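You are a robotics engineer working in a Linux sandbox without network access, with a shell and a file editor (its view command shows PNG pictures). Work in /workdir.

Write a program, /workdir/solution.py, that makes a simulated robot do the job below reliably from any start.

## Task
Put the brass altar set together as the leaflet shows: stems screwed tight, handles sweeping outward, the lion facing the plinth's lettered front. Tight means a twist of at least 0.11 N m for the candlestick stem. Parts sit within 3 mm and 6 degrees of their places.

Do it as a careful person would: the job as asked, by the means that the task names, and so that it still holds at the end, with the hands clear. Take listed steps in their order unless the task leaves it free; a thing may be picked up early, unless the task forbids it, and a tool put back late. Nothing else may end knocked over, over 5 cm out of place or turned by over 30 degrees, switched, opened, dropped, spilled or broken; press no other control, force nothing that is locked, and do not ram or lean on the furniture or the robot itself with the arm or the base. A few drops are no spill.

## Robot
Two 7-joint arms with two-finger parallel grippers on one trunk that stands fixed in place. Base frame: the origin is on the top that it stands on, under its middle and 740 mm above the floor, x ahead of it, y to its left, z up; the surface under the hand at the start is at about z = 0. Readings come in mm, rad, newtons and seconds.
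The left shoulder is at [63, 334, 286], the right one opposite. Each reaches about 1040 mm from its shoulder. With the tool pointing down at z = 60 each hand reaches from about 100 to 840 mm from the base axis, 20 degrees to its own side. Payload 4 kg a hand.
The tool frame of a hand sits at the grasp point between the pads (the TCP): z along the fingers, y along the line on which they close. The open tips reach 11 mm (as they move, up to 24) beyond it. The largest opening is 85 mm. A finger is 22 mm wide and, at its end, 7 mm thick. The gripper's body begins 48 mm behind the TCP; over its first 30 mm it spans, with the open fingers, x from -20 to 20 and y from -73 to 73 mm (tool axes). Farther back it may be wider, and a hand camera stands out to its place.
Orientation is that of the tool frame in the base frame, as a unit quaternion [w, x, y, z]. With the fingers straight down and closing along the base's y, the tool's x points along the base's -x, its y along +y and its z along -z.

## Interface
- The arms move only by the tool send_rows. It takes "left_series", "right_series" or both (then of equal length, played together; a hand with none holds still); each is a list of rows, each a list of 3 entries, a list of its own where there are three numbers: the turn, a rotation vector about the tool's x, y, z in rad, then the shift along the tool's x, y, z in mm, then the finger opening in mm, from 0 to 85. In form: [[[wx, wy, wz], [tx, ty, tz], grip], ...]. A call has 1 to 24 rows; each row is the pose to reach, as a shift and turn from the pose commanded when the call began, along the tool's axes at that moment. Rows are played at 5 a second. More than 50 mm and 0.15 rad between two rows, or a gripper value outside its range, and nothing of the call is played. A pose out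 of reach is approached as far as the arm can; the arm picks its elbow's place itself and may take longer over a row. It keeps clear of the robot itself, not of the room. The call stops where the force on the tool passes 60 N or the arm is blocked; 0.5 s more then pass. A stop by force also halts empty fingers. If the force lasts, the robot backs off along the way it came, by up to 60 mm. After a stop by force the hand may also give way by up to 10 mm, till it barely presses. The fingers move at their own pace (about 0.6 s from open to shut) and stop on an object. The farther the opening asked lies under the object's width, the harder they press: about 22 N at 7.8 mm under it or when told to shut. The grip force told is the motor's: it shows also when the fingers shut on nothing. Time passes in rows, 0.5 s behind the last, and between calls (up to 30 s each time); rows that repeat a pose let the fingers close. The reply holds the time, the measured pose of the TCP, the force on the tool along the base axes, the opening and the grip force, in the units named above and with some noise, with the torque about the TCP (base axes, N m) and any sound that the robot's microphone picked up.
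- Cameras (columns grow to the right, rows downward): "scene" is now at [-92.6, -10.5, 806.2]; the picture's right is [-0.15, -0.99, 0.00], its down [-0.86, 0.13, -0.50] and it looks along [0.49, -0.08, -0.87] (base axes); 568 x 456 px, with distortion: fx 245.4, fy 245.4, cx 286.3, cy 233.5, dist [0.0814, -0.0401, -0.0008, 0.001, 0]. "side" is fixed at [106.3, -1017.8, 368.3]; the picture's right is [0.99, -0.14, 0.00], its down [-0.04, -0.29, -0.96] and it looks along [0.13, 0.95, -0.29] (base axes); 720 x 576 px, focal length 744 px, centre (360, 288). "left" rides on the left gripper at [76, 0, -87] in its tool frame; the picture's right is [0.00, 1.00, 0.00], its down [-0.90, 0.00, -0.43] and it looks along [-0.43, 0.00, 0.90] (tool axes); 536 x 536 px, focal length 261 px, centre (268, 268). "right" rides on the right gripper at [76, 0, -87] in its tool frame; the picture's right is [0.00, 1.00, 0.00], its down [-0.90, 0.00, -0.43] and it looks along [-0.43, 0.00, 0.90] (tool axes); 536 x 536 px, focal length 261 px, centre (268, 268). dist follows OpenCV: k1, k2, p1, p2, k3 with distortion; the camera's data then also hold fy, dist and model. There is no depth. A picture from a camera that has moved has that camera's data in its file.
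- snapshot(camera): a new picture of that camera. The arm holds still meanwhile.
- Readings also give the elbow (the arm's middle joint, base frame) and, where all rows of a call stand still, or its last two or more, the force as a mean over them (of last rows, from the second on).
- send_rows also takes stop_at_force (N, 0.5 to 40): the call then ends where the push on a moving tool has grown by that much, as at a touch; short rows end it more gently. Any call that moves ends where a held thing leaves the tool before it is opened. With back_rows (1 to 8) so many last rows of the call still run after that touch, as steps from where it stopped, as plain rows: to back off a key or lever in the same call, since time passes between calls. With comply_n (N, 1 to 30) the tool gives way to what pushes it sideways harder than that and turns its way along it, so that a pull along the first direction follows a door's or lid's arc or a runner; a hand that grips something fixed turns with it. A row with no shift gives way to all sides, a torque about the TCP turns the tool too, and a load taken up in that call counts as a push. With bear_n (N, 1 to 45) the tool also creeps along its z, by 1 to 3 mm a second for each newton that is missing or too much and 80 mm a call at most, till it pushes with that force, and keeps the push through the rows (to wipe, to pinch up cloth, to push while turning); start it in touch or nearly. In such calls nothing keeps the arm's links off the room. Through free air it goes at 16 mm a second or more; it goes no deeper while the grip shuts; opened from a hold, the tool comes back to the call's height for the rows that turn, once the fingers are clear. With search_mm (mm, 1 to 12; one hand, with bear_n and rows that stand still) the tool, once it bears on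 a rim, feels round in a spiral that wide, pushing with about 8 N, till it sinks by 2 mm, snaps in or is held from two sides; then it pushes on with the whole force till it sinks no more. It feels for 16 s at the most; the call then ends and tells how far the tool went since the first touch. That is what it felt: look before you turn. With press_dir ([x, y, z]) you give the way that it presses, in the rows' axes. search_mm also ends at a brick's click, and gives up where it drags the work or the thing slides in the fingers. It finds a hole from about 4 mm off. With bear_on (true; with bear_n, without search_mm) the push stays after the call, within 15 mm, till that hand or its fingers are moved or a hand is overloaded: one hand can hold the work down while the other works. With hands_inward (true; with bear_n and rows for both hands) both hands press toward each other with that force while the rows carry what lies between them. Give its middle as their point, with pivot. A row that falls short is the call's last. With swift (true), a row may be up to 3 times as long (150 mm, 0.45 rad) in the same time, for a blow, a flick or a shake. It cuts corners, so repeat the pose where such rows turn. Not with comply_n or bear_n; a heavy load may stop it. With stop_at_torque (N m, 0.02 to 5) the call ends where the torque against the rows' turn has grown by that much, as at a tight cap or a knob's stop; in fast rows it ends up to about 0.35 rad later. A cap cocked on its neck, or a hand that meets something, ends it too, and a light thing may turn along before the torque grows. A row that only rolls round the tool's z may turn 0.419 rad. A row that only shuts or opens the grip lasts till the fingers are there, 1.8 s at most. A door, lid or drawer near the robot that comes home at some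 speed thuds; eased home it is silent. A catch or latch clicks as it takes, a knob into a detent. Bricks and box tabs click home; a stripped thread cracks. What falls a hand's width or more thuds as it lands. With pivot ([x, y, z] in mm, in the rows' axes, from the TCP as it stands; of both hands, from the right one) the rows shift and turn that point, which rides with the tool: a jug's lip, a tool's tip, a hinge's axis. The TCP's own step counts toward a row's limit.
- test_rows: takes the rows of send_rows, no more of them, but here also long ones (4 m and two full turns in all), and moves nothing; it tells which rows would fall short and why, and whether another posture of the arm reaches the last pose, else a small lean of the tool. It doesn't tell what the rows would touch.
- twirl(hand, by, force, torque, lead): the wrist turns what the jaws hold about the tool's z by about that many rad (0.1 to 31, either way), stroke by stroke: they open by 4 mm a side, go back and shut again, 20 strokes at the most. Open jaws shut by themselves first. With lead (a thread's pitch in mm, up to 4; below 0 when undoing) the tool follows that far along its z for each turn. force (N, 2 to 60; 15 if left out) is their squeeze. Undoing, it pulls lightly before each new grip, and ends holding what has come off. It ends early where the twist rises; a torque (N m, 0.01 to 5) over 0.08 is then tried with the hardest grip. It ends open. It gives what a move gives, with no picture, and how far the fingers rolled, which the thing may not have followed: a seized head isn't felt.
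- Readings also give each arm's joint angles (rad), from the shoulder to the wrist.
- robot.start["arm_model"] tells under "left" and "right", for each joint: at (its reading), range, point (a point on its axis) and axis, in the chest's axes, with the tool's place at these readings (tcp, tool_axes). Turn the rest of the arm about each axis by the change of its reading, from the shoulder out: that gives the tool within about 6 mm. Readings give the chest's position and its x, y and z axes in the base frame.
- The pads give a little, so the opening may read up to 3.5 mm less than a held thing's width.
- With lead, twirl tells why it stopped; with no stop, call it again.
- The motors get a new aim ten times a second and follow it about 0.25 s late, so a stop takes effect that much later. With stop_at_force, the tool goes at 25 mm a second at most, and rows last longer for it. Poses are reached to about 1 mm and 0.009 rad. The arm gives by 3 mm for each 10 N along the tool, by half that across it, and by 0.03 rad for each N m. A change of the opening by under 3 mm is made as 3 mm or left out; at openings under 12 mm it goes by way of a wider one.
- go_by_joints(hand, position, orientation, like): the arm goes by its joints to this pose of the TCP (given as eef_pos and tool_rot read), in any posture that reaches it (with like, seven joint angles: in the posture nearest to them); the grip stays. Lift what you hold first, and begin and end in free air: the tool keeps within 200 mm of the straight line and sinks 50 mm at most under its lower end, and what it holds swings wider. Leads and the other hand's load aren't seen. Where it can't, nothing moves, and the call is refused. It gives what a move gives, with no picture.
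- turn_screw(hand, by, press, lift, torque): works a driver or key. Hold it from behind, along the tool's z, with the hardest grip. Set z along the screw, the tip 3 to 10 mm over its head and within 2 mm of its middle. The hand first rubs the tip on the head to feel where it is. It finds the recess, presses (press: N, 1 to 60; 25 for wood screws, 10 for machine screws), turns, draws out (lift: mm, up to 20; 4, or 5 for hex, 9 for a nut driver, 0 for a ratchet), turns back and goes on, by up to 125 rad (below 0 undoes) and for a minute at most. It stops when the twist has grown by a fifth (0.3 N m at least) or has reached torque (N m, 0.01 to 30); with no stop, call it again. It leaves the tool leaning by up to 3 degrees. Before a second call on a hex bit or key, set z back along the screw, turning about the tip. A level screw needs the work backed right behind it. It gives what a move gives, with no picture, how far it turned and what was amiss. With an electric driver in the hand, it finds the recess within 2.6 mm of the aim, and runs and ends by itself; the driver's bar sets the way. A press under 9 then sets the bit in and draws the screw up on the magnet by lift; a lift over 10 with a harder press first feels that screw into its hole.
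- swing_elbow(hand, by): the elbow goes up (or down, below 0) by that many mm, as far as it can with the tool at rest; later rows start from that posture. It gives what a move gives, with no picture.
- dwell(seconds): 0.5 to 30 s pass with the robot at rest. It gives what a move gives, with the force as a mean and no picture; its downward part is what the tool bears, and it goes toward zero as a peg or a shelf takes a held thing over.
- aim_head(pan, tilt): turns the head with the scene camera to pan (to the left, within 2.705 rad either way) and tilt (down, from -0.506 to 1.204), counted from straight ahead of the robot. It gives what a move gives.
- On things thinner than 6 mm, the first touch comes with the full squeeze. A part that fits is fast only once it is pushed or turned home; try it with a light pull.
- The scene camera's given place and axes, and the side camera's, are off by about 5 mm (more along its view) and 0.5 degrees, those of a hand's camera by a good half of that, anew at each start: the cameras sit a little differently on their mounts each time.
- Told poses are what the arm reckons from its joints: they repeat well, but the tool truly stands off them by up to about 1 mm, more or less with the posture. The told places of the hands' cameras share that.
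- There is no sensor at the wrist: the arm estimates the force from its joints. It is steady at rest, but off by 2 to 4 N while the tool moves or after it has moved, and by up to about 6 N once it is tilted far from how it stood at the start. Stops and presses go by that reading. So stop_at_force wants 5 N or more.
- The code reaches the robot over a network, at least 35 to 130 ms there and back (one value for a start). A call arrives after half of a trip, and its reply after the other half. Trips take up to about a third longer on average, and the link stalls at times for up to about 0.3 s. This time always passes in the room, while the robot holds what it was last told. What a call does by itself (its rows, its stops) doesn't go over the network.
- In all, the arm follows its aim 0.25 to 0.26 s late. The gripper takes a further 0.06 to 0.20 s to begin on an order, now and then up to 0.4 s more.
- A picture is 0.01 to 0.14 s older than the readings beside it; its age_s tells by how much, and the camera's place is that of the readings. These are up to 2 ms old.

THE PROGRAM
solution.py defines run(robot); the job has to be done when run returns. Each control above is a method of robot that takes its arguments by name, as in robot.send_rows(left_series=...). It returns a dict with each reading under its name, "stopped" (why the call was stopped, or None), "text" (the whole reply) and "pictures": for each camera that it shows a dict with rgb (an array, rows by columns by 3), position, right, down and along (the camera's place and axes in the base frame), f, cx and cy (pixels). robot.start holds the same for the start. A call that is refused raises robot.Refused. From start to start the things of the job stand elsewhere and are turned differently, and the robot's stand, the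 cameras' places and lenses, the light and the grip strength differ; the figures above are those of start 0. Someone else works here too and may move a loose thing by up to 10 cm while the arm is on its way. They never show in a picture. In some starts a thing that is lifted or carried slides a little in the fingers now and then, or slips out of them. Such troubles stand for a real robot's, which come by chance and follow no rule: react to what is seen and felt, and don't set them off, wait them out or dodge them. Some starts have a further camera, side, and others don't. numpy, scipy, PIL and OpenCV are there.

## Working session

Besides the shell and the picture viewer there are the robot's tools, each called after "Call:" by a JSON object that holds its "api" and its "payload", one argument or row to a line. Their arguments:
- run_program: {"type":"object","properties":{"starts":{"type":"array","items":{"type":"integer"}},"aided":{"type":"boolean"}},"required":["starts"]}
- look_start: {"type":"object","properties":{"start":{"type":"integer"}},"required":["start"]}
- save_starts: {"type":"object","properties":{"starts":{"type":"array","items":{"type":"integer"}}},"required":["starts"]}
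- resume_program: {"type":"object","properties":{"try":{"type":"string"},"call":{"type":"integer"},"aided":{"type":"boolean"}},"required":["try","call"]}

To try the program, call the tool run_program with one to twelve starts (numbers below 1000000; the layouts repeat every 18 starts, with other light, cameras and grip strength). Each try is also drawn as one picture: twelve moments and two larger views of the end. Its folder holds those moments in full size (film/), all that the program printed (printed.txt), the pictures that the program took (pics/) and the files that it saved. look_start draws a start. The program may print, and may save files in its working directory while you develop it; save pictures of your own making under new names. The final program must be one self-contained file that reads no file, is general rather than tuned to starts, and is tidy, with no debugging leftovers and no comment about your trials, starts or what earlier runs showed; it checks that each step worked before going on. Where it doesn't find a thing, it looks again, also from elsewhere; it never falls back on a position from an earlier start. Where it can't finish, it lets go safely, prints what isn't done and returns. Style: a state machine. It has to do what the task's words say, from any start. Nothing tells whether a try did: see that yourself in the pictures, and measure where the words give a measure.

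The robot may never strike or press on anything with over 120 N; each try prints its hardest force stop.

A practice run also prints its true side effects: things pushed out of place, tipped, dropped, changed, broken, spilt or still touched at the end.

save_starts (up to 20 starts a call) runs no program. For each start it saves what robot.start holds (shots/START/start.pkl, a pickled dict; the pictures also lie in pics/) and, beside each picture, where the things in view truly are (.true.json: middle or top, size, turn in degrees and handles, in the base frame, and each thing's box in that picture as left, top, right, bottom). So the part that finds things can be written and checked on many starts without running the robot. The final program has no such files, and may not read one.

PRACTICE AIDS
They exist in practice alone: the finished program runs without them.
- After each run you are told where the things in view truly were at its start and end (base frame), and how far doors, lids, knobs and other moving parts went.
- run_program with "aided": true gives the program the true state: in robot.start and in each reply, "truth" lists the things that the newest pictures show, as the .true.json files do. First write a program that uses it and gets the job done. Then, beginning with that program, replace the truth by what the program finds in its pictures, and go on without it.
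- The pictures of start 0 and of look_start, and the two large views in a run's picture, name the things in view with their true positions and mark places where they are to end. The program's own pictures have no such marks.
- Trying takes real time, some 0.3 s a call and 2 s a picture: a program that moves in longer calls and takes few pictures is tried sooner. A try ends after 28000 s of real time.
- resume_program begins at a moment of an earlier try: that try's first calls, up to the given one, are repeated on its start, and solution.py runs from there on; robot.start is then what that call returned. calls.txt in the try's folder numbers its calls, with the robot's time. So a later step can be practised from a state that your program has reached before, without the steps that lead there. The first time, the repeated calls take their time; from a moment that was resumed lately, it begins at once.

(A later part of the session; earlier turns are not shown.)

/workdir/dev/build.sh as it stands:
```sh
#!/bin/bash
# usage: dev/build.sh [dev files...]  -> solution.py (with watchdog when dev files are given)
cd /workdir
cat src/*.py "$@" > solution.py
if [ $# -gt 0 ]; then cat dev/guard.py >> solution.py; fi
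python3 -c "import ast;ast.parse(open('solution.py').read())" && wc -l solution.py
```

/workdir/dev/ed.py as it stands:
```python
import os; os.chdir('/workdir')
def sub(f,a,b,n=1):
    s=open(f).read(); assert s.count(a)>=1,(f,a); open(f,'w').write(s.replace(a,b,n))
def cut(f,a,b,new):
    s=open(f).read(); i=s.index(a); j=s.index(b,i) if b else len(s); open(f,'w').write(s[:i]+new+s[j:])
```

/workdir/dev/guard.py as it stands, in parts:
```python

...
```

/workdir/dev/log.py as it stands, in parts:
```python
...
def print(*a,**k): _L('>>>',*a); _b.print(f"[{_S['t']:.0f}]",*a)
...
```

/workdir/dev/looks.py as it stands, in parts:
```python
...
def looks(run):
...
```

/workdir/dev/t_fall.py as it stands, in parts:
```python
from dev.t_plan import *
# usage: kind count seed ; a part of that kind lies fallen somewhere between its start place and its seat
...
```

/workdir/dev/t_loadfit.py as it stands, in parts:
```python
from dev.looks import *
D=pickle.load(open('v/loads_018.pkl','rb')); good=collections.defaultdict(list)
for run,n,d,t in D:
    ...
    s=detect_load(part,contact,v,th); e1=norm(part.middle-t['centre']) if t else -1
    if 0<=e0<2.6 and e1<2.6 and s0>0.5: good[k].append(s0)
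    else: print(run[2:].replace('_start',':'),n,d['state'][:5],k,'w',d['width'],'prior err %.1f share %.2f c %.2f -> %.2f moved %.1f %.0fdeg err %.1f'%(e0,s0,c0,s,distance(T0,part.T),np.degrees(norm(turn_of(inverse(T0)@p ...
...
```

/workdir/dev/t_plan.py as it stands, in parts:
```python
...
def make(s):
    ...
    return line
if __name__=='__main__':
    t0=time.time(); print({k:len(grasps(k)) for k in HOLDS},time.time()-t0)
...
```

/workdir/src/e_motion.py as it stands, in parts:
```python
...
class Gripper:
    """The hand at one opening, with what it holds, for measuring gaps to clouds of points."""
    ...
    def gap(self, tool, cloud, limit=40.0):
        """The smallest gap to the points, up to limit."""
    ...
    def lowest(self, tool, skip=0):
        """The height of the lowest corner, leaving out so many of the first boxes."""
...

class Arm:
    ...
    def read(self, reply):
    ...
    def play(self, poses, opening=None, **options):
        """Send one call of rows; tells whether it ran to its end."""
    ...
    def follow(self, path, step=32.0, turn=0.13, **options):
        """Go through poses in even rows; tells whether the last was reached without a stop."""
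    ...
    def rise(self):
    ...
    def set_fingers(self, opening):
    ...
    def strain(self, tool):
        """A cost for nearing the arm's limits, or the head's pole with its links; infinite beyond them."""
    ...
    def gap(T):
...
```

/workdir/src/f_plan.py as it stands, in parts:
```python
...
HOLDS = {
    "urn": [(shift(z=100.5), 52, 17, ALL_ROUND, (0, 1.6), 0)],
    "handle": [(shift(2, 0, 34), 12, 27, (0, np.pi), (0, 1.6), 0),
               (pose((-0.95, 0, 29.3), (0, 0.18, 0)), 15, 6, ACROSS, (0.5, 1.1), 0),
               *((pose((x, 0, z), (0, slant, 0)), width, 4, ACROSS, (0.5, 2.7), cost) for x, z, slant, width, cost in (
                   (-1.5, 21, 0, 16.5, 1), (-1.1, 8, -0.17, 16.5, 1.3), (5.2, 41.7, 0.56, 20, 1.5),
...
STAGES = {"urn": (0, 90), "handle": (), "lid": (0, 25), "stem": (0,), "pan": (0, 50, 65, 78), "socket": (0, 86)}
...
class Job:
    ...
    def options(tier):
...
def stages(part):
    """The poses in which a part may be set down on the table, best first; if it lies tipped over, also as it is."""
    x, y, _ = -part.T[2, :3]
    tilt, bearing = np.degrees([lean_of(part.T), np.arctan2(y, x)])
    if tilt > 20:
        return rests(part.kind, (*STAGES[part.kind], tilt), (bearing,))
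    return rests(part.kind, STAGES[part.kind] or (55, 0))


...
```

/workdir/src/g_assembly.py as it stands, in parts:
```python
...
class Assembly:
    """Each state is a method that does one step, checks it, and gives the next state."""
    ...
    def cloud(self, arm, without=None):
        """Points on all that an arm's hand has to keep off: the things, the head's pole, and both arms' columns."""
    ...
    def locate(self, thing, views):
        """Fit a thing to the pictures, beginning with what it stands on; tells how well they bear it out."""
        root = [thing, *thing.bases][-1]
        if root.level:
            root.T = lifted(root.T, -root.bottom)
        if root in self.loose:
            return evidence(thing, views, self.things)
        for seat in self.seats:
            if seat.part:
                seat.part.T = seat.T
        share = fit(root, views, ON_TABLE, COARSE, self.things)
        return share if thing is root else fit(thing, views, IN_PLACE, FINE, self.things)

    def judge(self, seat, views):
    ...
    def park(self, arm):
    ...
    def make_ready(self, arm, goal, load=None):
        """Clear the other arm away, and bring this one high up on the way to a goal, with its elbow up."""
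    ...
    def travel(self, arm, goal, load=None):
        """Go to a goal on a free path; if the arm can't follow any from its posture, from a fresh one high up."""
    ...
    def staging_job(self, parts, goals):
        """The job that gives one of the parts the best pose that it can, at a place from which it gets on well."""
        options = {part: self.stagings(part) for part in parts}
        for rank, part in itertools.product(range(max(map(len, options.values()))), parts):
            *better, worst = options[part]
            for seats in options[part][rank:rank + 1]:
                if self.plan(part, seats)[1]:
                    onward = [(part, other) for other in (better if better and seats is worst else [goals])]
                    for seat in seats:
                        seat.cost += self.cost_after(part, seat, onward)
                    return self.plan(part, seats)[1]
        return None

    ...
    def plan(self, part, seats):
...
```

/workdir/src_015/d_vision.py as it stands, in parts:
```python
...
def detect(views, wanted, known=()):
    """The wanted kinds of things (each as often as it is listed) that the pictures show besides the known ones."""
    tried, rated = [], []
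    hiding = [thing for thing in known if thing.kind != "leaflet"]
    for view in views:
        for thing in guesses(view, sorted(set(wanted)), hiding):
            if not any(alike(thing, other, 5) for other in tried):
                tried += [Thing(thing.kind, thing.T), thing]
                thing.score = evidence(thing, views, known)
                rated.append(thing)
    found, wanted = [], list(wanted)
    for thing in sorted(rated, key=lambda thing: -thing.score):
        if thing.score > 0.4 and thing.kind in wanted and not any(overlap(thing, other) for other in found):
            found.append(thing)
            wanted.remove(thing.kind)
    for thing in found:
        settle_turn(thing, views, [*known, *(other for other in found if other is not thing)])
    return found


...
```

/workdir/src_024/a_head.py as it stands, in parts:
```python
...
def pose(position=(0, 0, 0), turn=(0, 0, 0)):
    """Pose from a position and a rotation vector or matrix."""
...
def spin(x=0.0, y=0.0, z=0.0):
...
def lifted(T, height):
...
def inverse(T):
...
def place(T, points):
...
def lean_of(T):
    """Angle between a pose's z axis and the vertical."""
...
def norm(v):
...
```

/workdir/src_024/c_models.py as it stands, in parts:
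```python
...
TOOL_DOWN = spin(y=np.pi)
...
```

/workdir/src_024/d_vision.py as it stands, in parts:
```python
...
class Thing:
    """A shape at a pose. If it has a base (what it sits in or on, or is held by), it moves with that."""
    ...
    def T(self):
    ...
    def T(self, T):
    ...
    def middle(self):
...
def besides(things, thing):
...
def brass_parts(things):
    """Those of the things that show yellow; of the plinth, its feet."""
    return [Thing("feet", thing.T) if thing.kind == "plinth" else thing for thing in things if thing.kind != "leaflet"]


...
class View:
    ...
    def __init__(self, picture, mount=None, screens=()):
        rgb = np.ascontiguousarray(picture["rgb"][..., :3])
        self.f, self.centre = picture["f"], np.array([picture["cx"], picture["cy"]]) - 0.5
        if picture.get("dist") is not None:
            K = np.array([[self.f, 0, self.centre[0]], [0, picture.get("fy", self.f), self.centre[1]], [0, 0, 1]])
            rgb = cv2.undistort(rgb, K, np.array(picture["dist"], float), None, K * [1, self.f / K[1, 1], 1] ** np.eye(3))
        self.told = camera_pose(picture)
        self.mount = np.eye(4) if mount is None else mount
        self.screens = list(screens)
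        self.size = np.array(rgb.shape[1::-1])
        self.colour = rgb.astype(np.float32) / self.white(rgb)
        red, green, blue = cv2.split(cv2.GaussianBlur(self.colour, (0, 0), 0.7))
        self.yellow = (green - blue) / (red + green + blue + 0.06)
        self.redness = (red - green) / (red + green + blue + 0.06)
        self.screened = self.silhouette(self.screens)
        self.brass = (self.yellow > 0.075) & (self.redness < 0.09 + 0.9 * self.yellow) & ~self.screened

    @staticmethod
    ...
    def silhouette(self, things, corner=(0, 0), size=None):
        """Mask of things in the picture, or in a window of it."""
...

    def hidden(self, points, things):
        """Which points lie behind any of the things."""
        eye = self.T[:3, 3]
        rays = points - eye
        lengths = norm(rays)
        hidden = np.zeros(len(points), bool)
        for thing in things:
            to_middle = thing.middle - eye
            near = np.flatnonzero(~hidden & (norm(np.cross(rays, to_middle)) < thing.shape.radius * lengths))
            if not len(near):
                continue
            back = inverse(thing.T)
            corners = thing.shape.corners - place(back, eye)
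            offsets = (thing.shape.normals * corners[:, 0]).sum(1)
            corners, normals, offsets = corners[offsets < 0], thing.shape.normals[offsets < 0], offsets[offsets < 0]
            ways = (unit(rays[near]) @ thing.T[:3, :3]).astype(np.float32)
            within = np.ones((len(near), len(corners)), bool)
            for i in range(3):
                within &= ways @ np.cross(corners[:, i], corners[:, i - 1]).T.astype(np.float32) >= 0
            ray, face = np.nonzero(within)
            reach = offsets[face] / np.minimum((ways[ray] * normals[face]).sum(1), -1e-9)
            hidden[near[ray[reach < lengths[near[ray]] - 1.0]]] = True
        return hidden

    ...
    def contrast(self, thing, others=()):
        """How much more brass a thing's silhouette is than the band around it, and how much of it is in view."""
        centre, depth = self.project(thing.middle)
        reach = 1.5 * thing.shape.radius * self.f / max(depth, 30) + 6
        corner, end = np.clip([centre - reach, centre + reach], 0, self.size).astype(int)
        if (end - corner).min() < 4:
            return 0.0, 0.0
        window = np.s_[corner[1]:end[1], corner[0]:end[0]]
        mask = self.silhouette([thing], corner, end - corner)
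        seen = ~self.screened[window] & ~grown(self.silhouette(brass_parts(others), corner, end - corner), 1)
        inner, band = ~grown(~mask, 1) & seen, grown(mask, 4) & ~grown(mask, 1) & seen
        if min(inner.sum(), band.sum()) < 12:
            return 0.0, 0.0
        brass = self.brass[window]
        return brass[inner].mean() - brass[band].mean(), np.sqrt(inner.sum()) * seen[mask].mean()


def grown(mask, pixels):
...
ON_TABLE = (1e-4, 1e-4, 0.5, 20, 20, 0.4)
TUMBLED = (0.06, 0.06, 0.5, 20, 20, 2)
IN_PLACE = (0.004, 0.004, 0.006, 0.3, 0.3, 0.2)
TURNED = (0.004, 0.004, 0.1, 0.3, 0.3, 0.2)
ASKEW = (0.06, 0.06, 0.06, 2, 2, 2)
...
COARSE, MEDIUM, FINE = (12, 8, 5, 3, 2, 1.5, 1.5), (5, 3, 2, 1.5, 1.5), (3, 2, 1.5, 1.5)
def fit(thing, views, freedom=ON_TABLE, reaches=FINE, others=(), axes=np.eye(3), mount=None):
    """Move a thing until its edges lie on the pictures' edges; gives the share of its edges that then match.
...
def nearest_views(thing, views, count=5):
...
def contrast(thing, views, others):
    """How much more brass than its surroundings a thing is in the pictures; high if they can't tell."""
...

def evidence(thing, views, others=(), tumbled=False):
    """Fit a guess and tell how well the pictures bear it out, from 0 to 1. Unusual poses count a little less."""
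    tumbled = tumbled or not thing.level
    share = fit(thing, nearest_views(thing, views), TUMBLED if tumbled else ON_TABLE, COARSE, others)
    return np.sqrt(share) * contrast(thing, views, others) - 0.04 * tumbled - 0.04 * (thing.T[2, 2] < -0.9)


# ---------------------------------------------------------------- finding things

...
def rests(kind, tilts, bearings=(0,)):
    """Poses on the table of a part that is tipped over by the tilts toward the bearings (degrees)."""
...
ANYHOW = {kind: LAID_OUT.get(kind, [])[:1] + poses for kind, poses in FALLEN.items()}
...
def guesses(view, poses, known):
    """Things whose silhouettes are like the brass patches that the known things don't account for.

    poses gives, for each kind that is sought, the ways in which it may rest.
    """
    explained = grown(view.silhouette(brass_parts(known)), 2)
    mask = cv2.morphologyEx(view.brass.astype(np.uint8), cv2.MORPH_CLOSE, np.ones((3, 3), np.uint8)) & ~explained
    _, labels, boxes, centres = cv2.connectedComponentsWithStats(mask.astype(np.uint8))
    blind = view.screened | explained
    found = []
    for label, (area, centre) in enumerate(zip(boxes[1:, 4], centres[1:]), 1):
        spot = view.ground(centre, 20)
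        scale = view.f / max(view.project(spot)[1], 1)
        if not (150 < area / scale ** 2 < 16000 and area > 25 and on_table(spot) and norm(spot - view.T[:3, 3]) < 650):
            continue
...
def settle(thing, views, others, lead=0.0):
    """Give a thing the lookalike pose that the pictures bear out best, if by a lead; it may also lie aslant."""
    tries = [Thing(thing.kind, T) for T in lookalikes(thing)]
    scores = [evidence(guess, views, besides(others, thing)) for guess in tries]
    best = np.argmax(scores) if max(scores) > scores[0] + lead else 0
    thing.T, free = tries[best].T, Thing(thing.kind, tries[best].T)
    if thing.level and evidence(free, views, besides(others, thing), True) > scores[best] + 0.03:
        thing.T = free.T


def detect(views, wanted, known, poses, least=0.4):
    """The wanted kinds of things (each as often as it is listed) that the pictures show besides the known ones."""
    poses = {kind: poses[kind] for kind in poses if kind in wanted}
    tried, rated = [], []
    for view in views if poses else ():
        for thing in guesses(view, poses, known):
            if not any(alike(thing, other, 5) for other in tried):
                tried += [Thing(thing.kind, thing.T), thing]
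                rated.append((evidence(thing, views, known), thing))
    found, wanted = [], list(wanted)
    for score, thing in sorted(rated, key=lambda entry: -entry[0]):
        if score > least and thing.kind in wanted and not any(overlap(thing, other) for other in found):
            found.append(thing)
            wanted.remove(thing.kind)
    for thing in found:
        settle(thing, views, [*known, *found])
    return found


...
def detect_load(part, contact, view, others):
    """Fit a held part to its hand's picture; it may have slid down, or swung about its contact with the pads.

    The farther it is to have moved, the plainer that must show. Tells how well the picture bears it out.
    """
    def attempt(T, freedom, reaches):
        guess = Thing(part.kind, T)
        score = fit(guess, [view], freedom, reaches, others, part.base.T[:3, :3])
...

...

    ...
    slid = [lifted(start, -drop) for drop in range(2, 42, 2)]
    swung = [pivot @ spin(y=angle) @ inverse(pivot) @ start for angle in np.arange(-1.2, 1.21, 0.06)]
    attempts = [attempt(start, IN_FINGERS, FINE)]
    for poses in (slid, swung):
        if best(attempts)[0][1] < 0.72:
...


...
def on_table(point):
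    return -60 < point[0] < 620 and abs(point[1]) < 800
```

View /workdir/v/a.png

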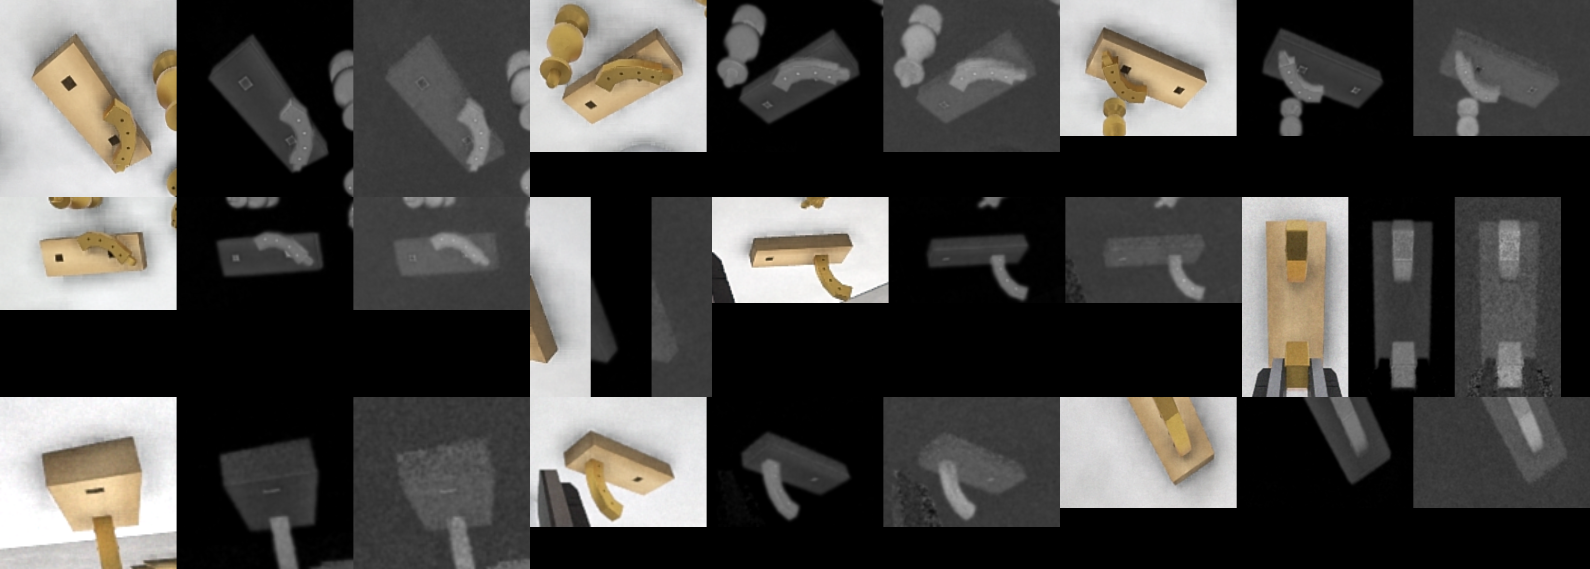

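```bash
cd /workdir && cat > /tmp/e.py <<'EOF'
exec(open('dev/ed.py').read())
f='src/d_vision.py'
sub(f,'''    """Those of the things that show yellow; of the plinth, its feet."""
    return [Thing("feet", thing.T) if thing.kind == "plinth" else thing for thing in things if thing.kind != "leaflet"]
''','''    """Those of the things that are of brass; of the plinth, its feet."""
    return [Thing("feet", thing.T) if thing.kind == "plinth" else thing
            for thing in things if thing.kind not in ("leaflet", "stand")]
''')
sub(f,'''        self.brass = (self.yellow > 0.075) & (self.redness < 0.09 + 0.9 * self.yellow) & ~self.screened
''','''        self.yellowish = (self.yellow > 0.075) & (self.redness < 0.09 + 0.9 * self.yellow) & ~self.screened
''')
sub(f,'''    def hidden(self, points, things):''','''    def brass(self, things):
        """Mask of what is yellow enough for brass; over the wooden stand, if it is among the things, more is asked."""
        wood = grown(self.silhouette(thing for thing in things if thing.kind == "stand"), 3)
        return self.yellowish & (~wood | (self.yellow > 0.12))

    def hidden(self, points, things):''')
sub(f,'brass = self.brass[window]','brass = self.brass(others)[window]')
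sub(f,'view.brass.astype(np.uint8), cv2.MORPH_CLOSE','view.brass(known).astype(np.uint8), cv2.MORPH_CLOSE')
sub(f,'return -60 < point[0] < 620','return 0 < point[0] < 620')
EOF
python3 /tmp/e.py; grep -n "\.brass\b" dev/*.py | head; cat > dev/t_ident.py <<'EOF'
from dev.looks import *
# replay the searches for lost parts: usage run-prefixes [-v]
def cases(prefix):
    for f in sorted(glob.glob(f'/workdir/runs/{prefix}*/log.txt')):
        run=f.split('/')[-2]; L=None
        for m in list(re.finditer(r'views (\[[\d, ]*\]) found',open(f).read()))[1:]:
            L=L or looks(run); ns=eval(m.group(1))
            if ns: yield run,ns,[L[n] for n in ns]
def err(th,t): return norm(th.middle-t['centre']+[0,0,1]),abs(np.degrees(lean_of(th.T))-t['tilt'])
if __name__=='__main__':
    stat=collections.Counter()
    for prefix in [a for a in sys.argv[1:] if a[0]!='-']:
        for run,ns,D in cases(prefix):
            views=[mk(d)[0] for d in D]; _,th,_=mk(D[-1]); truth={}
            for d in D:
                for t in d['truth']:
                    if NAMES.get(t['name']) in HOLDS: truth[(t['name'],*np.round(np.array(t['centre'])/3))]=t
            th=[t for t in th if t.kind not in HOLDS or not any(NAMES[u['name']]==t.kind for u in truth.values()) or t.base or contrast(t,views,th)>=0.3]
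            lost=[t for t in truth.values() if not any(o.kind==NAMES[t['name']] and norm(o.middle-t['centre'])<9 for o in th)]
            want=[k for k,c in dict(urn=1,handle=2,lid=1,stem=2,pan=2,socket=2).items() for _ in range(c-sum(t.kind==k for t in th))]
            if not want: continue
            t0=time.time(); found=detect(views,want,th,ANYHOW); dt=time.time()-t0; out=[]; bad=False
            for t in lost:
                c=[o for o in found if o.kind==NAMES[t['name']] and norm(o.middle-t['centre'])<25]
                near=min(norm(v.T[:3,3]-t['centre']) for v in views)
                if c: e=err(c[0],t); b=e[0]>3.5 or e[1]>7; out.append('%s %s tilt %d err %.1f %.0fdeg ev %.2f'%(c[0].kind,np.round(t['centre']),t['tilt'],*e,evidence(Thing(c[0].kind,c[0].T),views,th))); found.remove(c[0]); stat['poor' if b else 'good']+=1
                elif NAMES[t['name']] in want: b=near<420; out.append('MISSED %s %s tilt %d near %d'%(NAMES[t['name']],np.round(t['centre']),t['tilt'],near)); stat['missed']+=b
                else: b=False
                bad|=b
            for o in found: out.append(f'PHANTOM {o.kind} {o.middle.round()}'); bad=True; stat['phantom']+=1
            if bad or '-v' in sys.argv: print(run[1:].replace('_start',':'),f'{ns[0]}-{ns[-1]}','%.0fs'%dt,'; '.join(out),flush=True)
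    print(dict(stat))
EOF
python3 -m dev.t_ident 025_start3 > /tmp/a.txt & python3 -m dev.t_ident 025_start4 > /tmp/b.txt; wait; cat /tmp/a.txt /tmp/b.txt
```

```text
dev/t_crop.py:10:                x,y=px.astype(int); a=np.clip(v.colour[y-22:y+22,x-22:x+22,::-1]*215,0,255).astype('u1'); m=np.dstack([v.brass[y-22:y+22,x-22:x+22]*255]*3).astype('u1')
25:36 30-32 2s MISSED handle [293.  34.  16.] tilt 103 near 220
25:36 44-51 3s handle [293.  34.  16.] tilt 103 err 9.3 11deg ev 0.57
25:36 54-56 1s MISSED handle [293.  34.  16.] tilt 103 near 241
25:36 58-60 0s MISSED handle [293.  34.  16.] tilt 103 near 384; PHANTOM handle [304.  62.   6.]
25:36 62-64 1s MISSED handle [293.  34.  16.] tilt 103 near 231
25:36 68-73 1s handle [293.  34.  16.] tilt 103 err 6.1 10deg ev 0.64
{'missed': np.int64(4), 'poor': 2, 'phantom': 1, 'good': 21}
25:40 29-31 1s handle [ 185. -258.   10.] tilt 72 err 1.2 1deg ev 0.85; MISSED handle [ 219. -390.   45.] tilt 0 near 242
25:42 27-29 1s MISSED handle [ 166. -340.   45.] tilt 11 near 240
25:42 49-54 2s MISSED handle [ 164. -335.   45.] tilt 0 near 451; PHANTOM handle [ 375. -776.    9.]
{'good': 37, 'missed': np.int64(2), 'phantom': 1}
```

```bash
cd /workdir && cat > /tmp/t.py <<'EOF'
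from dev.t_ident import *
for run,ns,D in cases('025_start36'):
    if ns[0] not in (30,44,54,62,68): continue
    views=[mk(d)[0] for d in D]; _,th,_=mk(D[-1]); t=[t for d in D for t in d['truth'] if t['name']=='urn handle' and t['tilt']>50][0]
    th=[o for o in th if not(o.kind=='handle' and o.base is None)]
    print(ns)
    for v in views:
        for g in guesses(v,{'handle':ANYHOW['handle']},th):
            if norm(g.middle-t['centre'])>60: continue
            s='  %.0f %.0fdeg'%err(g,t); g2=Thing(g.kind,g.T); e=evidence(g,views,th); s+=' -> %.2f %.1f %.0fdeg'%(e,*err(g,t))
            for start in (g2,g):
                h=Thing(g.kind,start.T); sh=fit(h,nearest_views(h,views),(0.25,0.25,0.5,20,20,12),COARSE,th); s+=' | %.2f %.1f %.0fdeg'%(np.sqrt(sh)*contrast(h,views,th),*err(h,t))
            print(s)
EOF
python3 - <<'EOF'
exec(open('/tmp/t.py').read())
EOF
```

```text
[30, 31, 32]
  15 13deg -> 0.22 14.0 15deg | 0.37 10.5 16deg | 0.37 10.0 17deg
  14 13deg -> 0.17 15.8 12deg | 0.23 12.7 20deg | 0.22 13.1 21deg
  4 3deg -> 0.19 5.1 5deg | 0.31 5.4 11deg | 0.30 6.9 0deg
  2 3deg -> 0.18 1.5 5deg | 0.29 2.9 15deg | 0.29 2.9 15deg
  11 13deg -> 0.26 10.6 10deg | 0.31 9.3 5deg | 0.33 10.3 0deg
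  12 13deg -> 0.39 10.4 13deg | 0.57 4.1 6deg | 0.57 3.7 6deg
  8 31deg -> 0.33 8.7 30deg | 0.40 8.8 30deg | 0.41 8.5 29deg
  8 31deg -> 0.34 11.8 30deg | 0.50 8.5 23deg | 0.48 9.0 22deg
[44, 45, 46, 47, 48, 49, 50, 51]
  2 3deg -> 0.49 6.0 5deg | 0.56 9.1 13deg | 0.58 9.6 12deg
  15 13deg -> 0.55 9.3 13deg | 0.87 1.1 1deg | 0.86 1.2 1deg
  2 3deg -> 0.53 5.7 1deg | 0.59 7.3 3deg | 0.57 7.2 3deg
  13 13deg -> 0.47 7.7 10deg | 0.61 1.8 33deg | 0.61 3.1 29deg
  2 3deg -> 0.53 5.7 1deg | 0.59 7.3 3deg | 0.58 7.4 3deg
  11 13deg -> 0.57 9.5 13deg | 0.86 1.2 0deg | 0.86 1.1 1deg
  3 3deg -> 0.50 6.1 5deg | 0.57 9.3 13deg | 0.57 9.4 12deg
  11 13deg -> 0.46 8.3 12deg | 0.62 3.1 30deg | 0.63 2.1 34deg
  9 13deg -> 0.56 9.4 12deg | 0.86 1.2 1deg | 0.87 1.2 1deg
  10 13deg -> 0.48 8.0 11deg | 0.64 3.0 31deg | 0.62 2.0 34deg
  10 13deg -> 0.56 9.4 11deg | 0.87 1.1 1deg | 0.86 1.1 1deg
  13 13deg -> 0.49 7.9 11deg | 0.63 2.7 31deg | 0.63 2.1 34deg
  8 31deg -> 0.41 9.4 32deg | 0.49 8.7 30deg | 0.48 9.7 34deg
  7 31deg -> 0.40 10.7 30deg | 0.46 10.2 30deg | 0.46 12.0 20deg
  9 13deg -> 0.57 9.4 12deg | 0.86 1.2 1deg | 0.86 1.1 1deg
  10 13deg -> 0.48 8.1 11deg | 0.64 2.8 31deg | 0.63 3.0 31deg
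[54, 55, 56]
  12 13deg -> 0.23 9.2 10deg | 0.41 2.6 22deg | 0.40 2.7 23deg
  15 13deg -> 0.27 9.1 14deg | 0.89 0.9 0deg | 0.88 1.0 0deg
  9 31deg -> 0.32 9.1 28deg | 0.38 8.3 24deg | 0.40 9.0 26deg
  10 31deg -> 0.30 11.6 30deg | 0.38 9.1 25deg | 0.39 9.9 26deg
  15 13deg -> 0.23 12.0 16deg | 0.42 6.3 9deg | 0.43 5.6 10deg
  15 13deg -> 0.11 13.8 12deg | 0.24 8.0 25deg | 0.25 7.9 24deg
  3 3deg -> 0.13 6.8 3deg | 0.27 8.7 8deg | 0.24 6.8 1deg
  1 3deg -> 0.13 2.9 4deg | 0.18 1.4 5deg | 0.21 5.3 7deg
  10 31deg -> 0.32 10.1 31deg | 0.39 9.5 32deg | 0.40 9.5 29deg
  15 13deg -> 0.28 6.4 14deg | 0.57 5.3 32deg | 0.57 4.1 32deg
  13 13deg -> 0.29 8.5 12deg | 0.88 0.9 0deg | 0.89 1.0 0deg
  7 31deg -> 0.30 12.1 29deg | 0.42 11.8 26deg | 0.42 11.9 26deg
[62, 63, 64]
  16 13deg -> 0.30 7.8 14deg | 0.77 1.7 2deg | 0.88 1.2 1deg
  12 13deg -> 0.21 9.0 10deg | 0.39 2.5 22deg | 0.45 1.7 24deg
  9 31deg -> 0.32 8.5 30deg | 0.38 7.3 26deg | 0.40 7.7 27deg
  5 3deg -> 0.16 9.3 5deg | 0.25 10.2 16deg | 0.26 11.7 12deg
  16 13deg -> 0.21 12.2 14deg | 0.38 8.1 12deg | 0.41 6.2 10deg
  3 3deg -> 0.14 3.7 3deg | 0.24 7.1 2deg | 0.22 5.5 4deg
  16 13deg -> 0.12 16.7 13deg | 0.23 8.7 26deg | 0.22 8.8 25deg
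  2 3deg -> 0.11 3.6 4deg | 0.15 4.0 5deg | 0.17 7.1 8deg
  10 31deg -> 0.33 8.7 32deg | 0.39 8.5 33deg | 0.38 7.7 32deg
  15 13deg -> 0.26 7.9 12deg | 0.55 5.8 32deg | 0.56 4.0 32deg
  13 13deg -> 0.29 7.5 14deg | 0.88 1.2 1deg | 0.88 1.2 1deg
  7 31deg -> 0.26 11.9 30deg | 0.33 11.9 29deg | 0.39 9.3 24deg
[68, 69, 70, 71, 72, 73]
  3 3deg -> 0.48 4.8 0deg | 0.55 7.8 2deg | 0.57 8.9 1deg
  12 13deg -> 0.58 8.3 11deg | 0.79 2.7 4deg | 0.85 1.8 1deg
  3 3deg -> 0.45 6.2 4deg | 0.49 10.1 3deg | 0.53 10.7 1deg
  11 13deg -> 0.49 7.4 13deg | 0.55 3.3 21deg | 0.53 3.2 18deg
  10 13deg -> 0.47 8.7 11deg | 0.55 3.2 17deg | 0.54 3.3 18deg
  10 13deg -> 0.58 8.0 12deg | 0.81 2.5 3deg | 0.83 1.9 1deg
  3 3deg -> 0.47 4.7 1deg | 0.57 8.6 1deg | 0.56 8.9 1deg
  4 3deg -> 0.45 5.1 3deg | 0.49 9.6 2deg | 0.55 10.5 9deg
  8 31deg -> 0.46 8.2 33deg | 0.53 6.8 33deg | 0.49 11.2 22deg
  10 13deg -> 0.55 8.8 13deg | 0.86 1.4 0deg | 0.84 1.7 1deg
  6 31deg -> 0.38 12.3 31deg | 0.46 8.9 27deg | 0.50 12.8 15deg
  12 13deg -> 0.46 8.7 10deg | 0.57 3.3 24deg | 0.56 3.3 22deg
  9 13deg -> 0.55 8.9 13deg | 0.87 1.5 0deg | 0.84 1.6 1deg
  10 13deg -> 0.48 8.7 11deg | 0.57 3.2 23deg | 0.57 2.8 27deg
  7 31deg -> 0.46 8.3 33deg | 0.47 4.7 33deg | 0.51 11.5 23deg
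  6 31deg -> 0.40 12.1 31deg | 0.49 6.9 23deg | 0.52 10.5 21deg
```

```bash
cd /workdir && cat > /tmp/e.py <<'EOF'
exec(open('dev/ed.py').read())
f='src/d_vision.py'
sub(f,'''TUMBLED = (0.06, 0.06, 0.5, 20, 20, 2)
''','''TUMBLED = (0.06, 0.06, 0.5, 20, 20, 2)
LEANING = (0.25, 0.25, 0.5, 20, 20, 12)
''')
cut(f,'def evidence(','# ---------------------------------------------------------------- finding','''def evidence(thing, views, others=(), freedom=None):
    """Fit a guess and tell how well the pictures bear it out, from 0 to 1. Unusual poses count a little less."""
    freedom = freedom or (ON_TABLE if thing.level else TUMBLED)
    share = fit(thing, nearest_views(thing, views), freedom, COARSE, others)
    oddness = (ON_TABLE, TUMBLED, LEANING).index(freedom) + (thing.T[2, 2] < -0.9) + max(0.0, -thing.bottom - 4)
    return np.sqrt(share) * contrast(thing, views, others) - 0.04 * oddness


def propped(score, thing, views, others):
    """A fitted guess's score and the guess, or better ones if it is taken to lean on something."""
    loose = Thing(thing.kind, thing.T)
    freedom = LEANING if len(nearest_views(thing, views)) > 1 else TUMBLED
    return max((score + 0.03, thing), (evidence(loose, views, others, freedom), loose), key=lambda entry: entry[0])


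''')
cut(f,'    thing.T, free = tries[best].T','def detect(views','''    thing.T = propped(scores[best], tries[best], views, besides(others, thing))[1].T


''')
sub(f,'''                rated.append((evidence(thing, views, known), thing))
''','''                score = evidence(thing, views, known)
                rated.append(propped(score, thing, views, known) if poses is ANYHOW and score < 0.7 else (score, thing))
''')
sub(f,'''    poses = {kind: poses[kind] for kind in poses if kind in wanted}
    tried, rated = [], []
    for view in views if poses else ():
        for thing in guesses(view, poses, known):''','''    tried, rated = [], []
    for view in views if wanted else ():
        for thing in guesses(view, {kind: poses[kind] for kind in poses if kind in wanted}, known):''')
EOF
python3 /tmp/e.py; sed -n '/^def settle/,/^def facing/p' src/d_vision.py; python3 -m dev.t_ident 025_start3 018_start1 018_start21 018_start22 018_start23 018_start24 > /tmp/a.txt & python3 -m dev.t_ident 025_start40 025_start41 025_start42 025_start43 025_start44 018_start25 018_start26 018_start28 018_start29 018_start3 > /tmp/b.txt; wait; cat /tmp/a.txt /tmp/b.txt | cut -c1-220
```

```text
def settle(thing, views, others, lead=0.0):
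    """Give a thing the lookalike pose that the pictures bear out best, if by a lead; it may also lie aslant."""
    tries = [Thing(thing.kind, T) for T in lookalikes(thing)]
    scores = [evidence(guess, views, besides(others, thing)) for guess in tries]
    best = np.argmax(scores) if max(scores) > scores[0] + lead else 0
    thing.T = propped(scores[best], tries[best], views, besides(others, thing))[1].T


def detect(views, wanted, known, poses, least=0.4):
    """The wanted kinds of things (each as often as it is listed) that the pictures show besides the known ones."""
    tried, rated = [], []
    for view in views if wanted else ():
        for thing in guesses(view, {kind: poses[kind] for kind in poses if kind in wanted}, known):
            if not any(alike(thing, other, 5) for other in tried):
                tried += [Thing(thing.kind, thing.T), thing]
                score = evidence(thing, views, known)
                rated.append(propped(score, thing, views, known) if poses is ANYHOW and score < 0.7 else (score, thing))
    found, wanted = [], list(wanted)
    for score, thing in sorted(rated, key=lambda entry: -entry[0]):
        if score > least and thing.kind in wanted and not any(overlap(thing, other) for other in found):
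            found.append(thing)
            wanted.remove(thing.kind)
    for thing in found:
        settle(thing, views, [*known, *found])
    return found


def facing(T, views, marks, shade):
25:36 58-60 0s MISSED handle [293.  34.  16.] tilt 103 near 384; PHANTOM handle [304.  62.   6.]
18:18 86-88 6s urn [ 180. -117.   51.] tilt 0 err 1.2 0deg ev 0.88; MISSED handle [ 207. -421.   45.] tilt 0 near 247
18:18 123-125 5s urn [ 181. -119.   51.] tilt 0 err 0.9 0deg ev 0.87; MISSED handle [ 207. -421.   45.] tilt 0 near 245
18:18 160-162 4s urn [ 178. -120.   51.] tilt 0 err 1.0 0deg ev 0.90; MISSED handle [ 207. -421.   45.] tilt 0 near 245
18:18 197-199 7s urn [ 181. -119.   51.] tilt 0 err 0.7 0deg ev 0.87; MISSED handle [ 207. -421.   45.] tilt 0 near 246
18:18 234-236 7s urn [ 180. -119.   51.] tilt 0 err 1.1 0deg ev 0.89; MISSED handle [ 207. -421.   45.] tilt 0 near 245
18:18 271-273 8s urn [ 179. -120.   51.] tilt 0 err 0.9 0deg ev 0.88; MISSED handle [ 207. -421.   45.] tilt 0 near 245
18:18 308-310 4s urn [ 178. -118.   51.] tilt 0 err 1.0 0deg ev 0.89; MISSED handle [ 207. -421.   45.] tilt 0 near 243
18:18 345-347 4s urn [ 183. -117.   51.] tilt 0 err 0.8 0deg ev 0.83; MISSED handle [ 207. -421.   45.] tilt 0 near 245
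18:24 57-59 2s handle [ 241. -181.    6.] tilt 90 err 0.8 1deg ev 0.78; MISSED handle [ 169. -400.   45.] tilt 0 near 270
18:24 69-71 2s handle [ 241. -181.    6.] tilt 90 err 0.7 1deg ev 0.76; MISSED handle [ 169. -400.   45.] tilt 0 near 268; pan [178. 159.   7.] tilt 0 err 1.4 0deg ev 0.68
18:24 77-79 2s handle [ 241. -181.    6.] tilt 90 err 1.0 1deg ev 0.75; MISSED handle [ 169. -400.   45.] tilt 0 near 269
18:24 85-87 2s handle [ 240. -180.    6.] tilt 90 err 0.2 1deg ev 0.77; MISSED handle [ 169. -400.   45.] tilt 0 near 269
18:24 91-93 2s handle [ 238. -182.    6.] tilt 90 err 0.7 1deg ev 0.78; MISSED handle [ 169. -400.   45.] tilt 0 near 271
18:24 99-101 1s handle [ 271. -241.    6.] tilt 90 err 0.5 1deg ev 0.78; MISSED handle [ 169. -400.   45.] tilt 0 near 234
{'good': 60, 'missed': np.int64(15), 'phantom': 1}
25:40 29-31 2s handle [ 185. -258.   10.] tilt 72 err 1.2 1deg ev 0.85; MISSED handle [ 219. -390.   45.] tilt 0 near 242
25:42 27-29 1s MISSED handle [ 166. -340.   45.] tilt 11 near 240
25:42 49-54 3s MISSED handle [ 164. -335.   45.] tilt 0 near 451; PHANTOM handle [ 375. -776.    9.]
18:25 45-47 2s MISSED handle [ 360. -124.   59.] tilt 13 near 264
18:25 51-58 2s MISSED handle [ 360. -124.   59.] tilt 13 near 390; PHANTOM handle [353. -82.  28.]
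18:26 49-56 4s MISSED handle [ 230. -451.   45.] tilt 0 near 420; MISSED handle [ 267. -505.   45.] tilt 0 near 402
18:28 89-91 1s socket [472. -38.  12.] tilt 84 err 5.4 3deg ev 0.67; pan [257. 416.   7.] tilt 0 err 1.1 0deg ev 0.84
{'good': 67, 'missed': np.int64(5), 'phantom': 2, 'poor': 1}
```

```bash
cd /workdir && python3 -m dev.t_loads 025 && sed -i "s#D=pickle.load(open('v/loads_018.pkl','rb'))#D=pickle.load(open('v/loads_%s.pkl'%sys.argv[1],'rb'))#; s#if 0<=e0<2.6 and e1<2.6 and s0>0.5#if 0<=e1<3 and s>0.5#" dev/t_loadfit.py && python3 -m dev.t_loadfit 025 | cut -c1-150 | tail -40
```

```text
243
5:36 77 grasp handle w 19.2 prior err 6.7 share 0.74 c 0.82 -> 0.74 moved 0.3 0deg err 6.6 tilt 108 100
5:36 78 align handle w 18.9 prior err 5.6 share 0.53 c 0.90 -> 0.53 moved 0.2 0deg err 5.5 tilt 7 0
5:37 69 grasp handle w 16.0 prior err 3.0 share 0.77 c 0.93 -> 0.77 moved 0.3 1deg err 3.0 tilt 90 90
5:37 70 align handle w 16.0 prior err 3.5 share 0.84 c 0.69 -> 0.83 moved 0.1 0deg err 3.4 tilt 2 1
5:38 73 align handle w 12.0 prior err 4.7 share 0.68 c 0.70 -> 0.68 moved 0.2 0deg err 4.7 tilt 2 0
5:38 74 align handle w 12.0 prior err 4.4 share 0.76 c 0.70 -> 0.76 moved 0.2 0deg err 4.3 tilt 1 0
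5:38 75 inser handle w 12.0 prior err 3.8 share 0.64 c 0.70 -> 0.64 moved 0.1 0deg err 3.8 tilt 1 0
5:38 77 inser handle w 12.0 prior err 3.3 share 0.80 c 0.70 -> 0.80 moved 0.1 0deg err 3.3 tilt 2 1
5:39 75 grasp handle w 17.6 prior err 3.1 share 0.68 c 0.89 -> 0.68 moved 0.2 1deg err 3.0 tilt 90 90
5:39 76 align handle w 16.3 prior err 2.9 share 0.39 c 0.84 -> 0.84 moved 1.9 2deg err 3.8 tilt 3 2
5:39 77 align handle w 16.3 prior err 4.3 share 0.82 c 0.90 -> 0.82 moved 0.1 0deg err 4.3 tilt 1 0
5:39 84 align handle w 12.0 prior err 2.6 share 0.39 c 0.72 -> 0.68 moved 4.2 2deg err 3.3 tilt 3 2
5:39 85 align handle w 12.0 prior err 3.4 share 0.58 c 0.73 -> 0.80 moved 0.6 2deg err 3.4 tilt 2 2
5:40 27 put_b handle w 11.8 prior err 26.9 share 0.25 c 0.00 -> 0.47 moved 33.3 1deg err 9.4 tilt 1 1
5:40 28 set_d handle w 11.8 prior err 8.4 share 0.76 c 0.71 -> 0.76 moved 0.1 0deg err 8.4 tilt 4 0
5:40 44 put_b handle w 11.8 prior err 27.0 share 0.33 c 0.04 -> 0.73 moved 37.0 1deg err 10.6 tilt 1 2
5:40 45 set_d handle w 11.8 prior err 11.4 share 0.56 c 0.97 -> 0.56 moved 0.2 1deg err 11.3 tilt 55 55
5:40 52 grasp handle w 11.8 prior err 2.6 share 0.46 c 0.96 -> 0.73 moved 3.1 1deg err 3.7 tilt 72 69
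5:40 53 align handle w 11.8 prior err 3.1 share 0.65 c 0.70 -> 0.88 moved 2.0 3deg err 3.4 tilt 4 3
5:40 54 align handle w 11.8 prior err 3.4 share 0.79 c 0.70 -> 0.79 moved 0.1 0deg err 3.4 tilt 1 0
5:42 20 align urn w 50.0 prior err 3.5 share 0.82 c 0.97 -> 0.82 moved 0.1 0deg err 3.5 tilt 0 0
5:42 26 grasp handle w 12.0 prior err 3.2 share 0.77 c 0.91 -> 0.77 moved 0.3 1deg err 3.2 tilt 0 0
5:42 33 grasp handle w 12.0 prior err 1.6 share 0.66 c 0.99 -> 0.87 moved 1.8 1deg err 3.3 tilt 0 0
5:42 75 grasp handle w 12.0 prior err 3.0 share 0.84 c 0.96 -> 0.84 moved 0.2 1deg err 3.1 tilt 72 72
5:42 76 align handle w 12.0 prior err 2.7 share 0.68 c 0.70 -> 0.79 moved 1.0 2deg err 3.0 tilt 1 2
5:42 77 align handle w 12.0 prior err 3.4 share 0.80 c 0.70 -> 0.80 moved 0.1 0deg err 3.5 tilt 1 0
5:43 27 put_b handle w 12.0 prior err 26.0 share 0.47 c 0.10 -> 0.85 moved 30.6 2deg err 4.4 tilt 0 2
5:43 28 set_d handle w 12.0 prior err 3.6 share 0.81 c 0.96 -> 0.81 moved 0.1 0deg err 3.6 tilt 57 55
5:43 50 grasp handle w 18.0 prior err 4.0 share 0.35 c 0.37 -> 0.24 moved 0.1 0deg err 4.0 tilt 89 88
5:43 51 put_b handle w 18.0 prior err 3.9 share 0.29 c 0.37 -> 0.42 moved 22.4 2deg err 22.4 tilt 89 89
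5:43 52 set_d handle w 18.0 prior err 21.1 share 0.40 c 0.57 -> 0.34 moved 0.0 0deg err 21.1 tilt 89 88
5:45 41 grasp handle w 12.0 prior err 4.9 share 0.62 c 0.86 -> 0.62 moved 0.4 1deg err 5.2 tilt 100 102
5:45 42 set_d handle w 12.0 prior err 5.0 share 0.67 c 0.84 -> 0.67 moved 0.2 0deg err 5.0 tilt 96 99
5:45 65 grasp handle w 12.0 prior err 4.8 share 0.32 c 0.72 -> 0.66 moved 0.9 5deg err 4.7 tilt 99 100
5:45 66 set_d handle w 12.0 prior err 4.1 share 0.54 c 0.97 -> 0.54 moved 0.1 0deg err 4.1 tilt 98 99
urn 33 [0.2  0.29 0.75 0.81]
handle 175 [0.24 0.57 0.7  0.78]
```

```bash
cd /workdir && cat > /tmp/e.py <<'EOF'
exec(open('dev/ed.py').read())
f='src/d_vision.py'
sub(f,'''    """Fit a held part to its hand's picture; it may have slid down, or swung about its contact with the pads.
''','''    """Fit a held part to its hand's picture; the pads may have squared it, or it may have slid down or swung in them.
''')
sub(f,'''    swung = [pivot @ spin(y=angle) @ inverse(pivot) @ start for angle in np.arange(-1.2, 1.21, 0.06)]
''','''    swung = [pivot @ spin(y=angle) @ inverse(pivot) @ start for angle in np.arange(-1.2, 1.21, 0.06)]
    squared = [pivot @ spin(x, 0, z) @ inverse(pivot) @ start for x, z in itertools.product((-0.09, 0, 0.09), repeat=2)]
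''')
sub(f,'for poses in (slid, swung):','for poses in (squared, slid, swung):')
f='src/g_assembly.py'
sub(f,'''        share = fit(root, views, ON_TABLE, COARSE, self.things)
        return share if thing is root else fit(thing, views, IN_PLACE, FINE, self.things)
''','''        start, tries = root.T, []
        for freedom, reaches, handicap in ((NUDGED, MEDIUM, 0), (ON_TABLE, COARSE, 0.08)):
            root.T = start
            tries.append((fit(root, views, freedom, reaches, self.things) - handicap, root.T))
        share, root.T = max(tries, key=lambda entry: entry[0])
        return share if thing is root else fit(thing, views, IN_PLACE, FINE, self.things)
''')
sub('src/d_vision.py','''TURNED = (''','''NUDGED = (1e-4, 1e-4, 0.01, 1.5, 1.5, 0.4)
TURNED = (''')
# stages
f='src/f_plan.py'
sub(f,'''    if tilt > 20:
        return rests(part.kind, (*STAGES[part.kind], tilt), (bearing,))
    return rests(part.kind, STAGES[part.kind] or (55, 0))
''','''    if tilt < 20:
        return rests(part.kind, STAGES[part.kind] or (55, 0))
    on_edge = part.kind == "handle" and abs(part.T[2, 1]) < 0.5
    toppling = rests(part.kind, (tilt,), (bearing - 45, bearing + 45)) * on_edge
    return [*rests(part.kind, STAGES[part.kind], (bearing,)), *toppling, *rests(part.kind, (tilt,), (bearing,))]
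''')
sub(f,'''    """The poses in which a part may be set down on the table, best first; if it lies tipped over, also as it is."""''',
'''    """The poses in which a part may be set down on the table, best first; if it lies tipped over, last as it is.

    A handle that lies on its edge is easier to take once it has toppled onto its face.
    """''')
f='src/g_assembly.py'
sub(f,'''            *better, worst = options[part]
            for seats in options[part][rank:rank + 1]:
                if self.plan(part, seats)[1]:
                    onward = [(part, other) for other in (better if better and seats is worst else [goals])]
''','''            for seats in options[part][rank:rank + 1]:
                if self.plan(part, seats)[1]:
                    lying = lean_of(seats[0].T) > 1.4
                    onward = [(part, other) for other in (options[part][:rank] if lying else []) or [goals]]
''')
EOF
python3 /tmp/e.py; python3 -m dev.t_loadfit 025 | cut -c1-150 | awk '{ if ($18>4.5 || NF<20) print }' | tail -20; sed -i 's/j=rng.integers(2 if kind==.handle. and rng.random()<0.8 else len(FALLEN\[kind\]))/j=int(os.environ.get("REST",rng.integers(2 if kind=="handle" and rng.random()<0.8 else len(FALLEN[kind]))))/; s/^from dev.t_plan import \*/from dev.t_plan import *\nimport os/' dev/t_fall.py; grep -n "else:$" -A3 dev/t_plan.py | head
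```

```text
5:36 78 align handle w 18.9 prior err 5.6 share 0.53 c 0.90 -> 0.67 moved 2.3 8deg err 3.5 tilt 7 3
5:36 79 align handle w 18.9 prior err 3.7 share 0.55 c 0.96 -> 0.75 moved 0.4 6deg err 3.3 tilt 5 1
5:39 76 align handle w 16.3 prior err 2.9 share 0.39 c 0.84 -> 0.78 moved 1.8 4deg err 3.8 tilt 3 4
5:42 76 align handle w 12.0 prior err 2.7 share 0.68 c 0.70 -> 0.81 moved 2.1 5deg err 3.3 tilt 1 3
5:43 51 put_b handle w 18.0 prior err 3.9 share 0.29 c 0.37 -> 0.28 moved 1.5 7deg err 3.8 tilt 89 85
5:45 65 grasp handle w 12.0 prior err 4.8 share 0.32 c 0.72 -> 0.66 moved 0.9 5deg err 4.7 tilt 99 100
urn 33 [0.2  0.29 0.75 0.81]
handle 176 [0.24 0.58 0.7  0.78]
34:        else:
35-            l=np.degrees(lean_of(T)); k=job.part.kind
36-            if (k=='lid' and l<30) or (k=='pan' and l<80): T=pose(place(T,job.part.shape.middle)*[1,1,0])@resting(k,pose(turn=swing(T[:3,2],UP))@T)
37-            job.part.put(T); A.loose.append(job.part)
```

```bash
cd /workdir && cat dev/probe.py | head -30; cat > /tmp/t.py <<'EOF'
from dev.t_plan import *
A=make(0); arm=A.arms[0]; cl=A.cloud(arm); G=Gripper(20); out=[]
for lean,roll in ((1.2,0),(1.2,0.6),(1.2,-0.6),(0.9,0),(1.15,1.2),(1.2,3.14)):
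    best=None
    for x in range(150,450,30):
        for y in range(200,560,30):
            for yaw in np.arange(12)*np.pi/6:
                T=pose((x,y,0),(0,0,yaw))@TOOL_DOWN@spin(y=lean)@spin(z=roll)
                if roll==0 and T[2,0]>0: T=pose((x,y,0),(0,0,yaw))@TOOL_DOWN@spin(y=-lean)
                elif roll: T=pose((x,y,0),(0,0,yaw))@TOOL_DOWN@spin(y=-lean)@spin(z=roll)
                T=lifted(T,-G.lowest(T)); c=max(arm.strain(T),arm.strain(lifted(T,60)),arm.strain(lifted(T,-5)))
                low=place(T,G.corners[np.argmin(G.corners@T[2,:3])])
                if np.isfinite(c) and 100<low[0]<420 and low[1]<520 and (best is None or c<best[0]) and G.gap(T,cl)>35: best=(c,T)
    print(lean,roll,best and (round(best[0],1),best[1][:3,3].round(),best[1][2,:3].round(2),np.argmin(G.corners@best[1][2,:3])//8))
    if best: out.append(best[1].round(5).tolist())
open('dev/probe_cam.py','w').write('''
POSES=%r
_CALLS,_SECS=400,1500
def run(robot):
    A=Assembly(robot)
    for arm in A.arms: arm.rise()
    arm=A.arms[0]; A.park(A.arms[1]); arm.set_fingers(20); G=Gripper(20)
    for T in POSES:
        T=np.array(T); T=pose(T[:3,3],Rotation.from_matrix(T[:3,:3]).as_matrix())
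        try:
            A.make_ready(arm,T); A.travel(arm,lifted(T,140)); arm.follow([lifted(T,45)],step=8,stop_at_force=10); arm.play([arm.aim]*3)
            arm.follow([lifted(T,-15)],step=2,stop_at_force=7); f=arm.force; arm.play([arm.aim]*3)
            print('zrow',T[2,:3].round(2),'stopped',bool(arm.stopped),'F',f,arm.force,'lowest',round(G.lowest(arm.T),1),(G.corners@arm.T[2,:3]+arm.T[2,3]).reshape(-1,8).min(1).round()[10:])
            arm.follow([lifted(T,160)])
        except Setback as e: print('setback',e)
'''%out)
EOF
python3 - <<'EOF'
exec(open('/tmp/t.py').read())
EOF
bash dev/build.sh dev/probe_cam.py
```

```text
_CALLS,_SECS=100,600
def run(robot):
    np.set_printoptions(suppress=True,precision=2,linewidth=200)
    print([k for k in robot.start])
    r=robot.dwell(seconds=0.5); robot.start.update({k:v for k,v in r.items()})
    arm=Arm(robot,'left'); print(arm.T[:3,3],arm.joints*arm.signs,arm.angles(arm.T),arm.elbow,r['right_eef_pos'],r['right_elbow'])
    cl=column(0,0,60,0,800)
    for g in viewpoints(arm,np.array([360,61,45.]),150,cl)+[pose((393,4,180),arm.posture(np.array([393,4,180.]),np.array([-0.22,0.38,-0.9]))[2])@spin(z=0.2)]:
        p=next(routes(arm,arm.T,g,Gripper(40),cl,(20,)))
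        t=robot.test_rows(**arm.rows(p[:24],40))
        print(g[:3,3],g[:3,2],arm.angles(g)[0],len(p),t['text'][:500])
1.2 0 (np.float64(0.1), array([270., 350.,  62.]), array([-0.93,  0.  , -0.36]), np.int64(14))
1.2 0.6 (np.float64(0.1), array([210., 380.,  54.]), array([-0.77,  0.53, -0.36]), np.int64(14))
1.2 -0.6 (np.float64(0.1), array([300., 470.,  54.]), array([-0.77, -0.53, -0.36]), np.int64(14))
0.9 0 (np.float64(0.1), array([180., 410.,  26.]), array([-0.78,  0.  , -0.62]), np.int64(14))
1.15 1.2 (np.float64(0.1), array([180., 320.,  36.]), array([-0.33,  0.85, -0.41]), np.int64(6))
1.2 3.14 None
1973 solution.py
```

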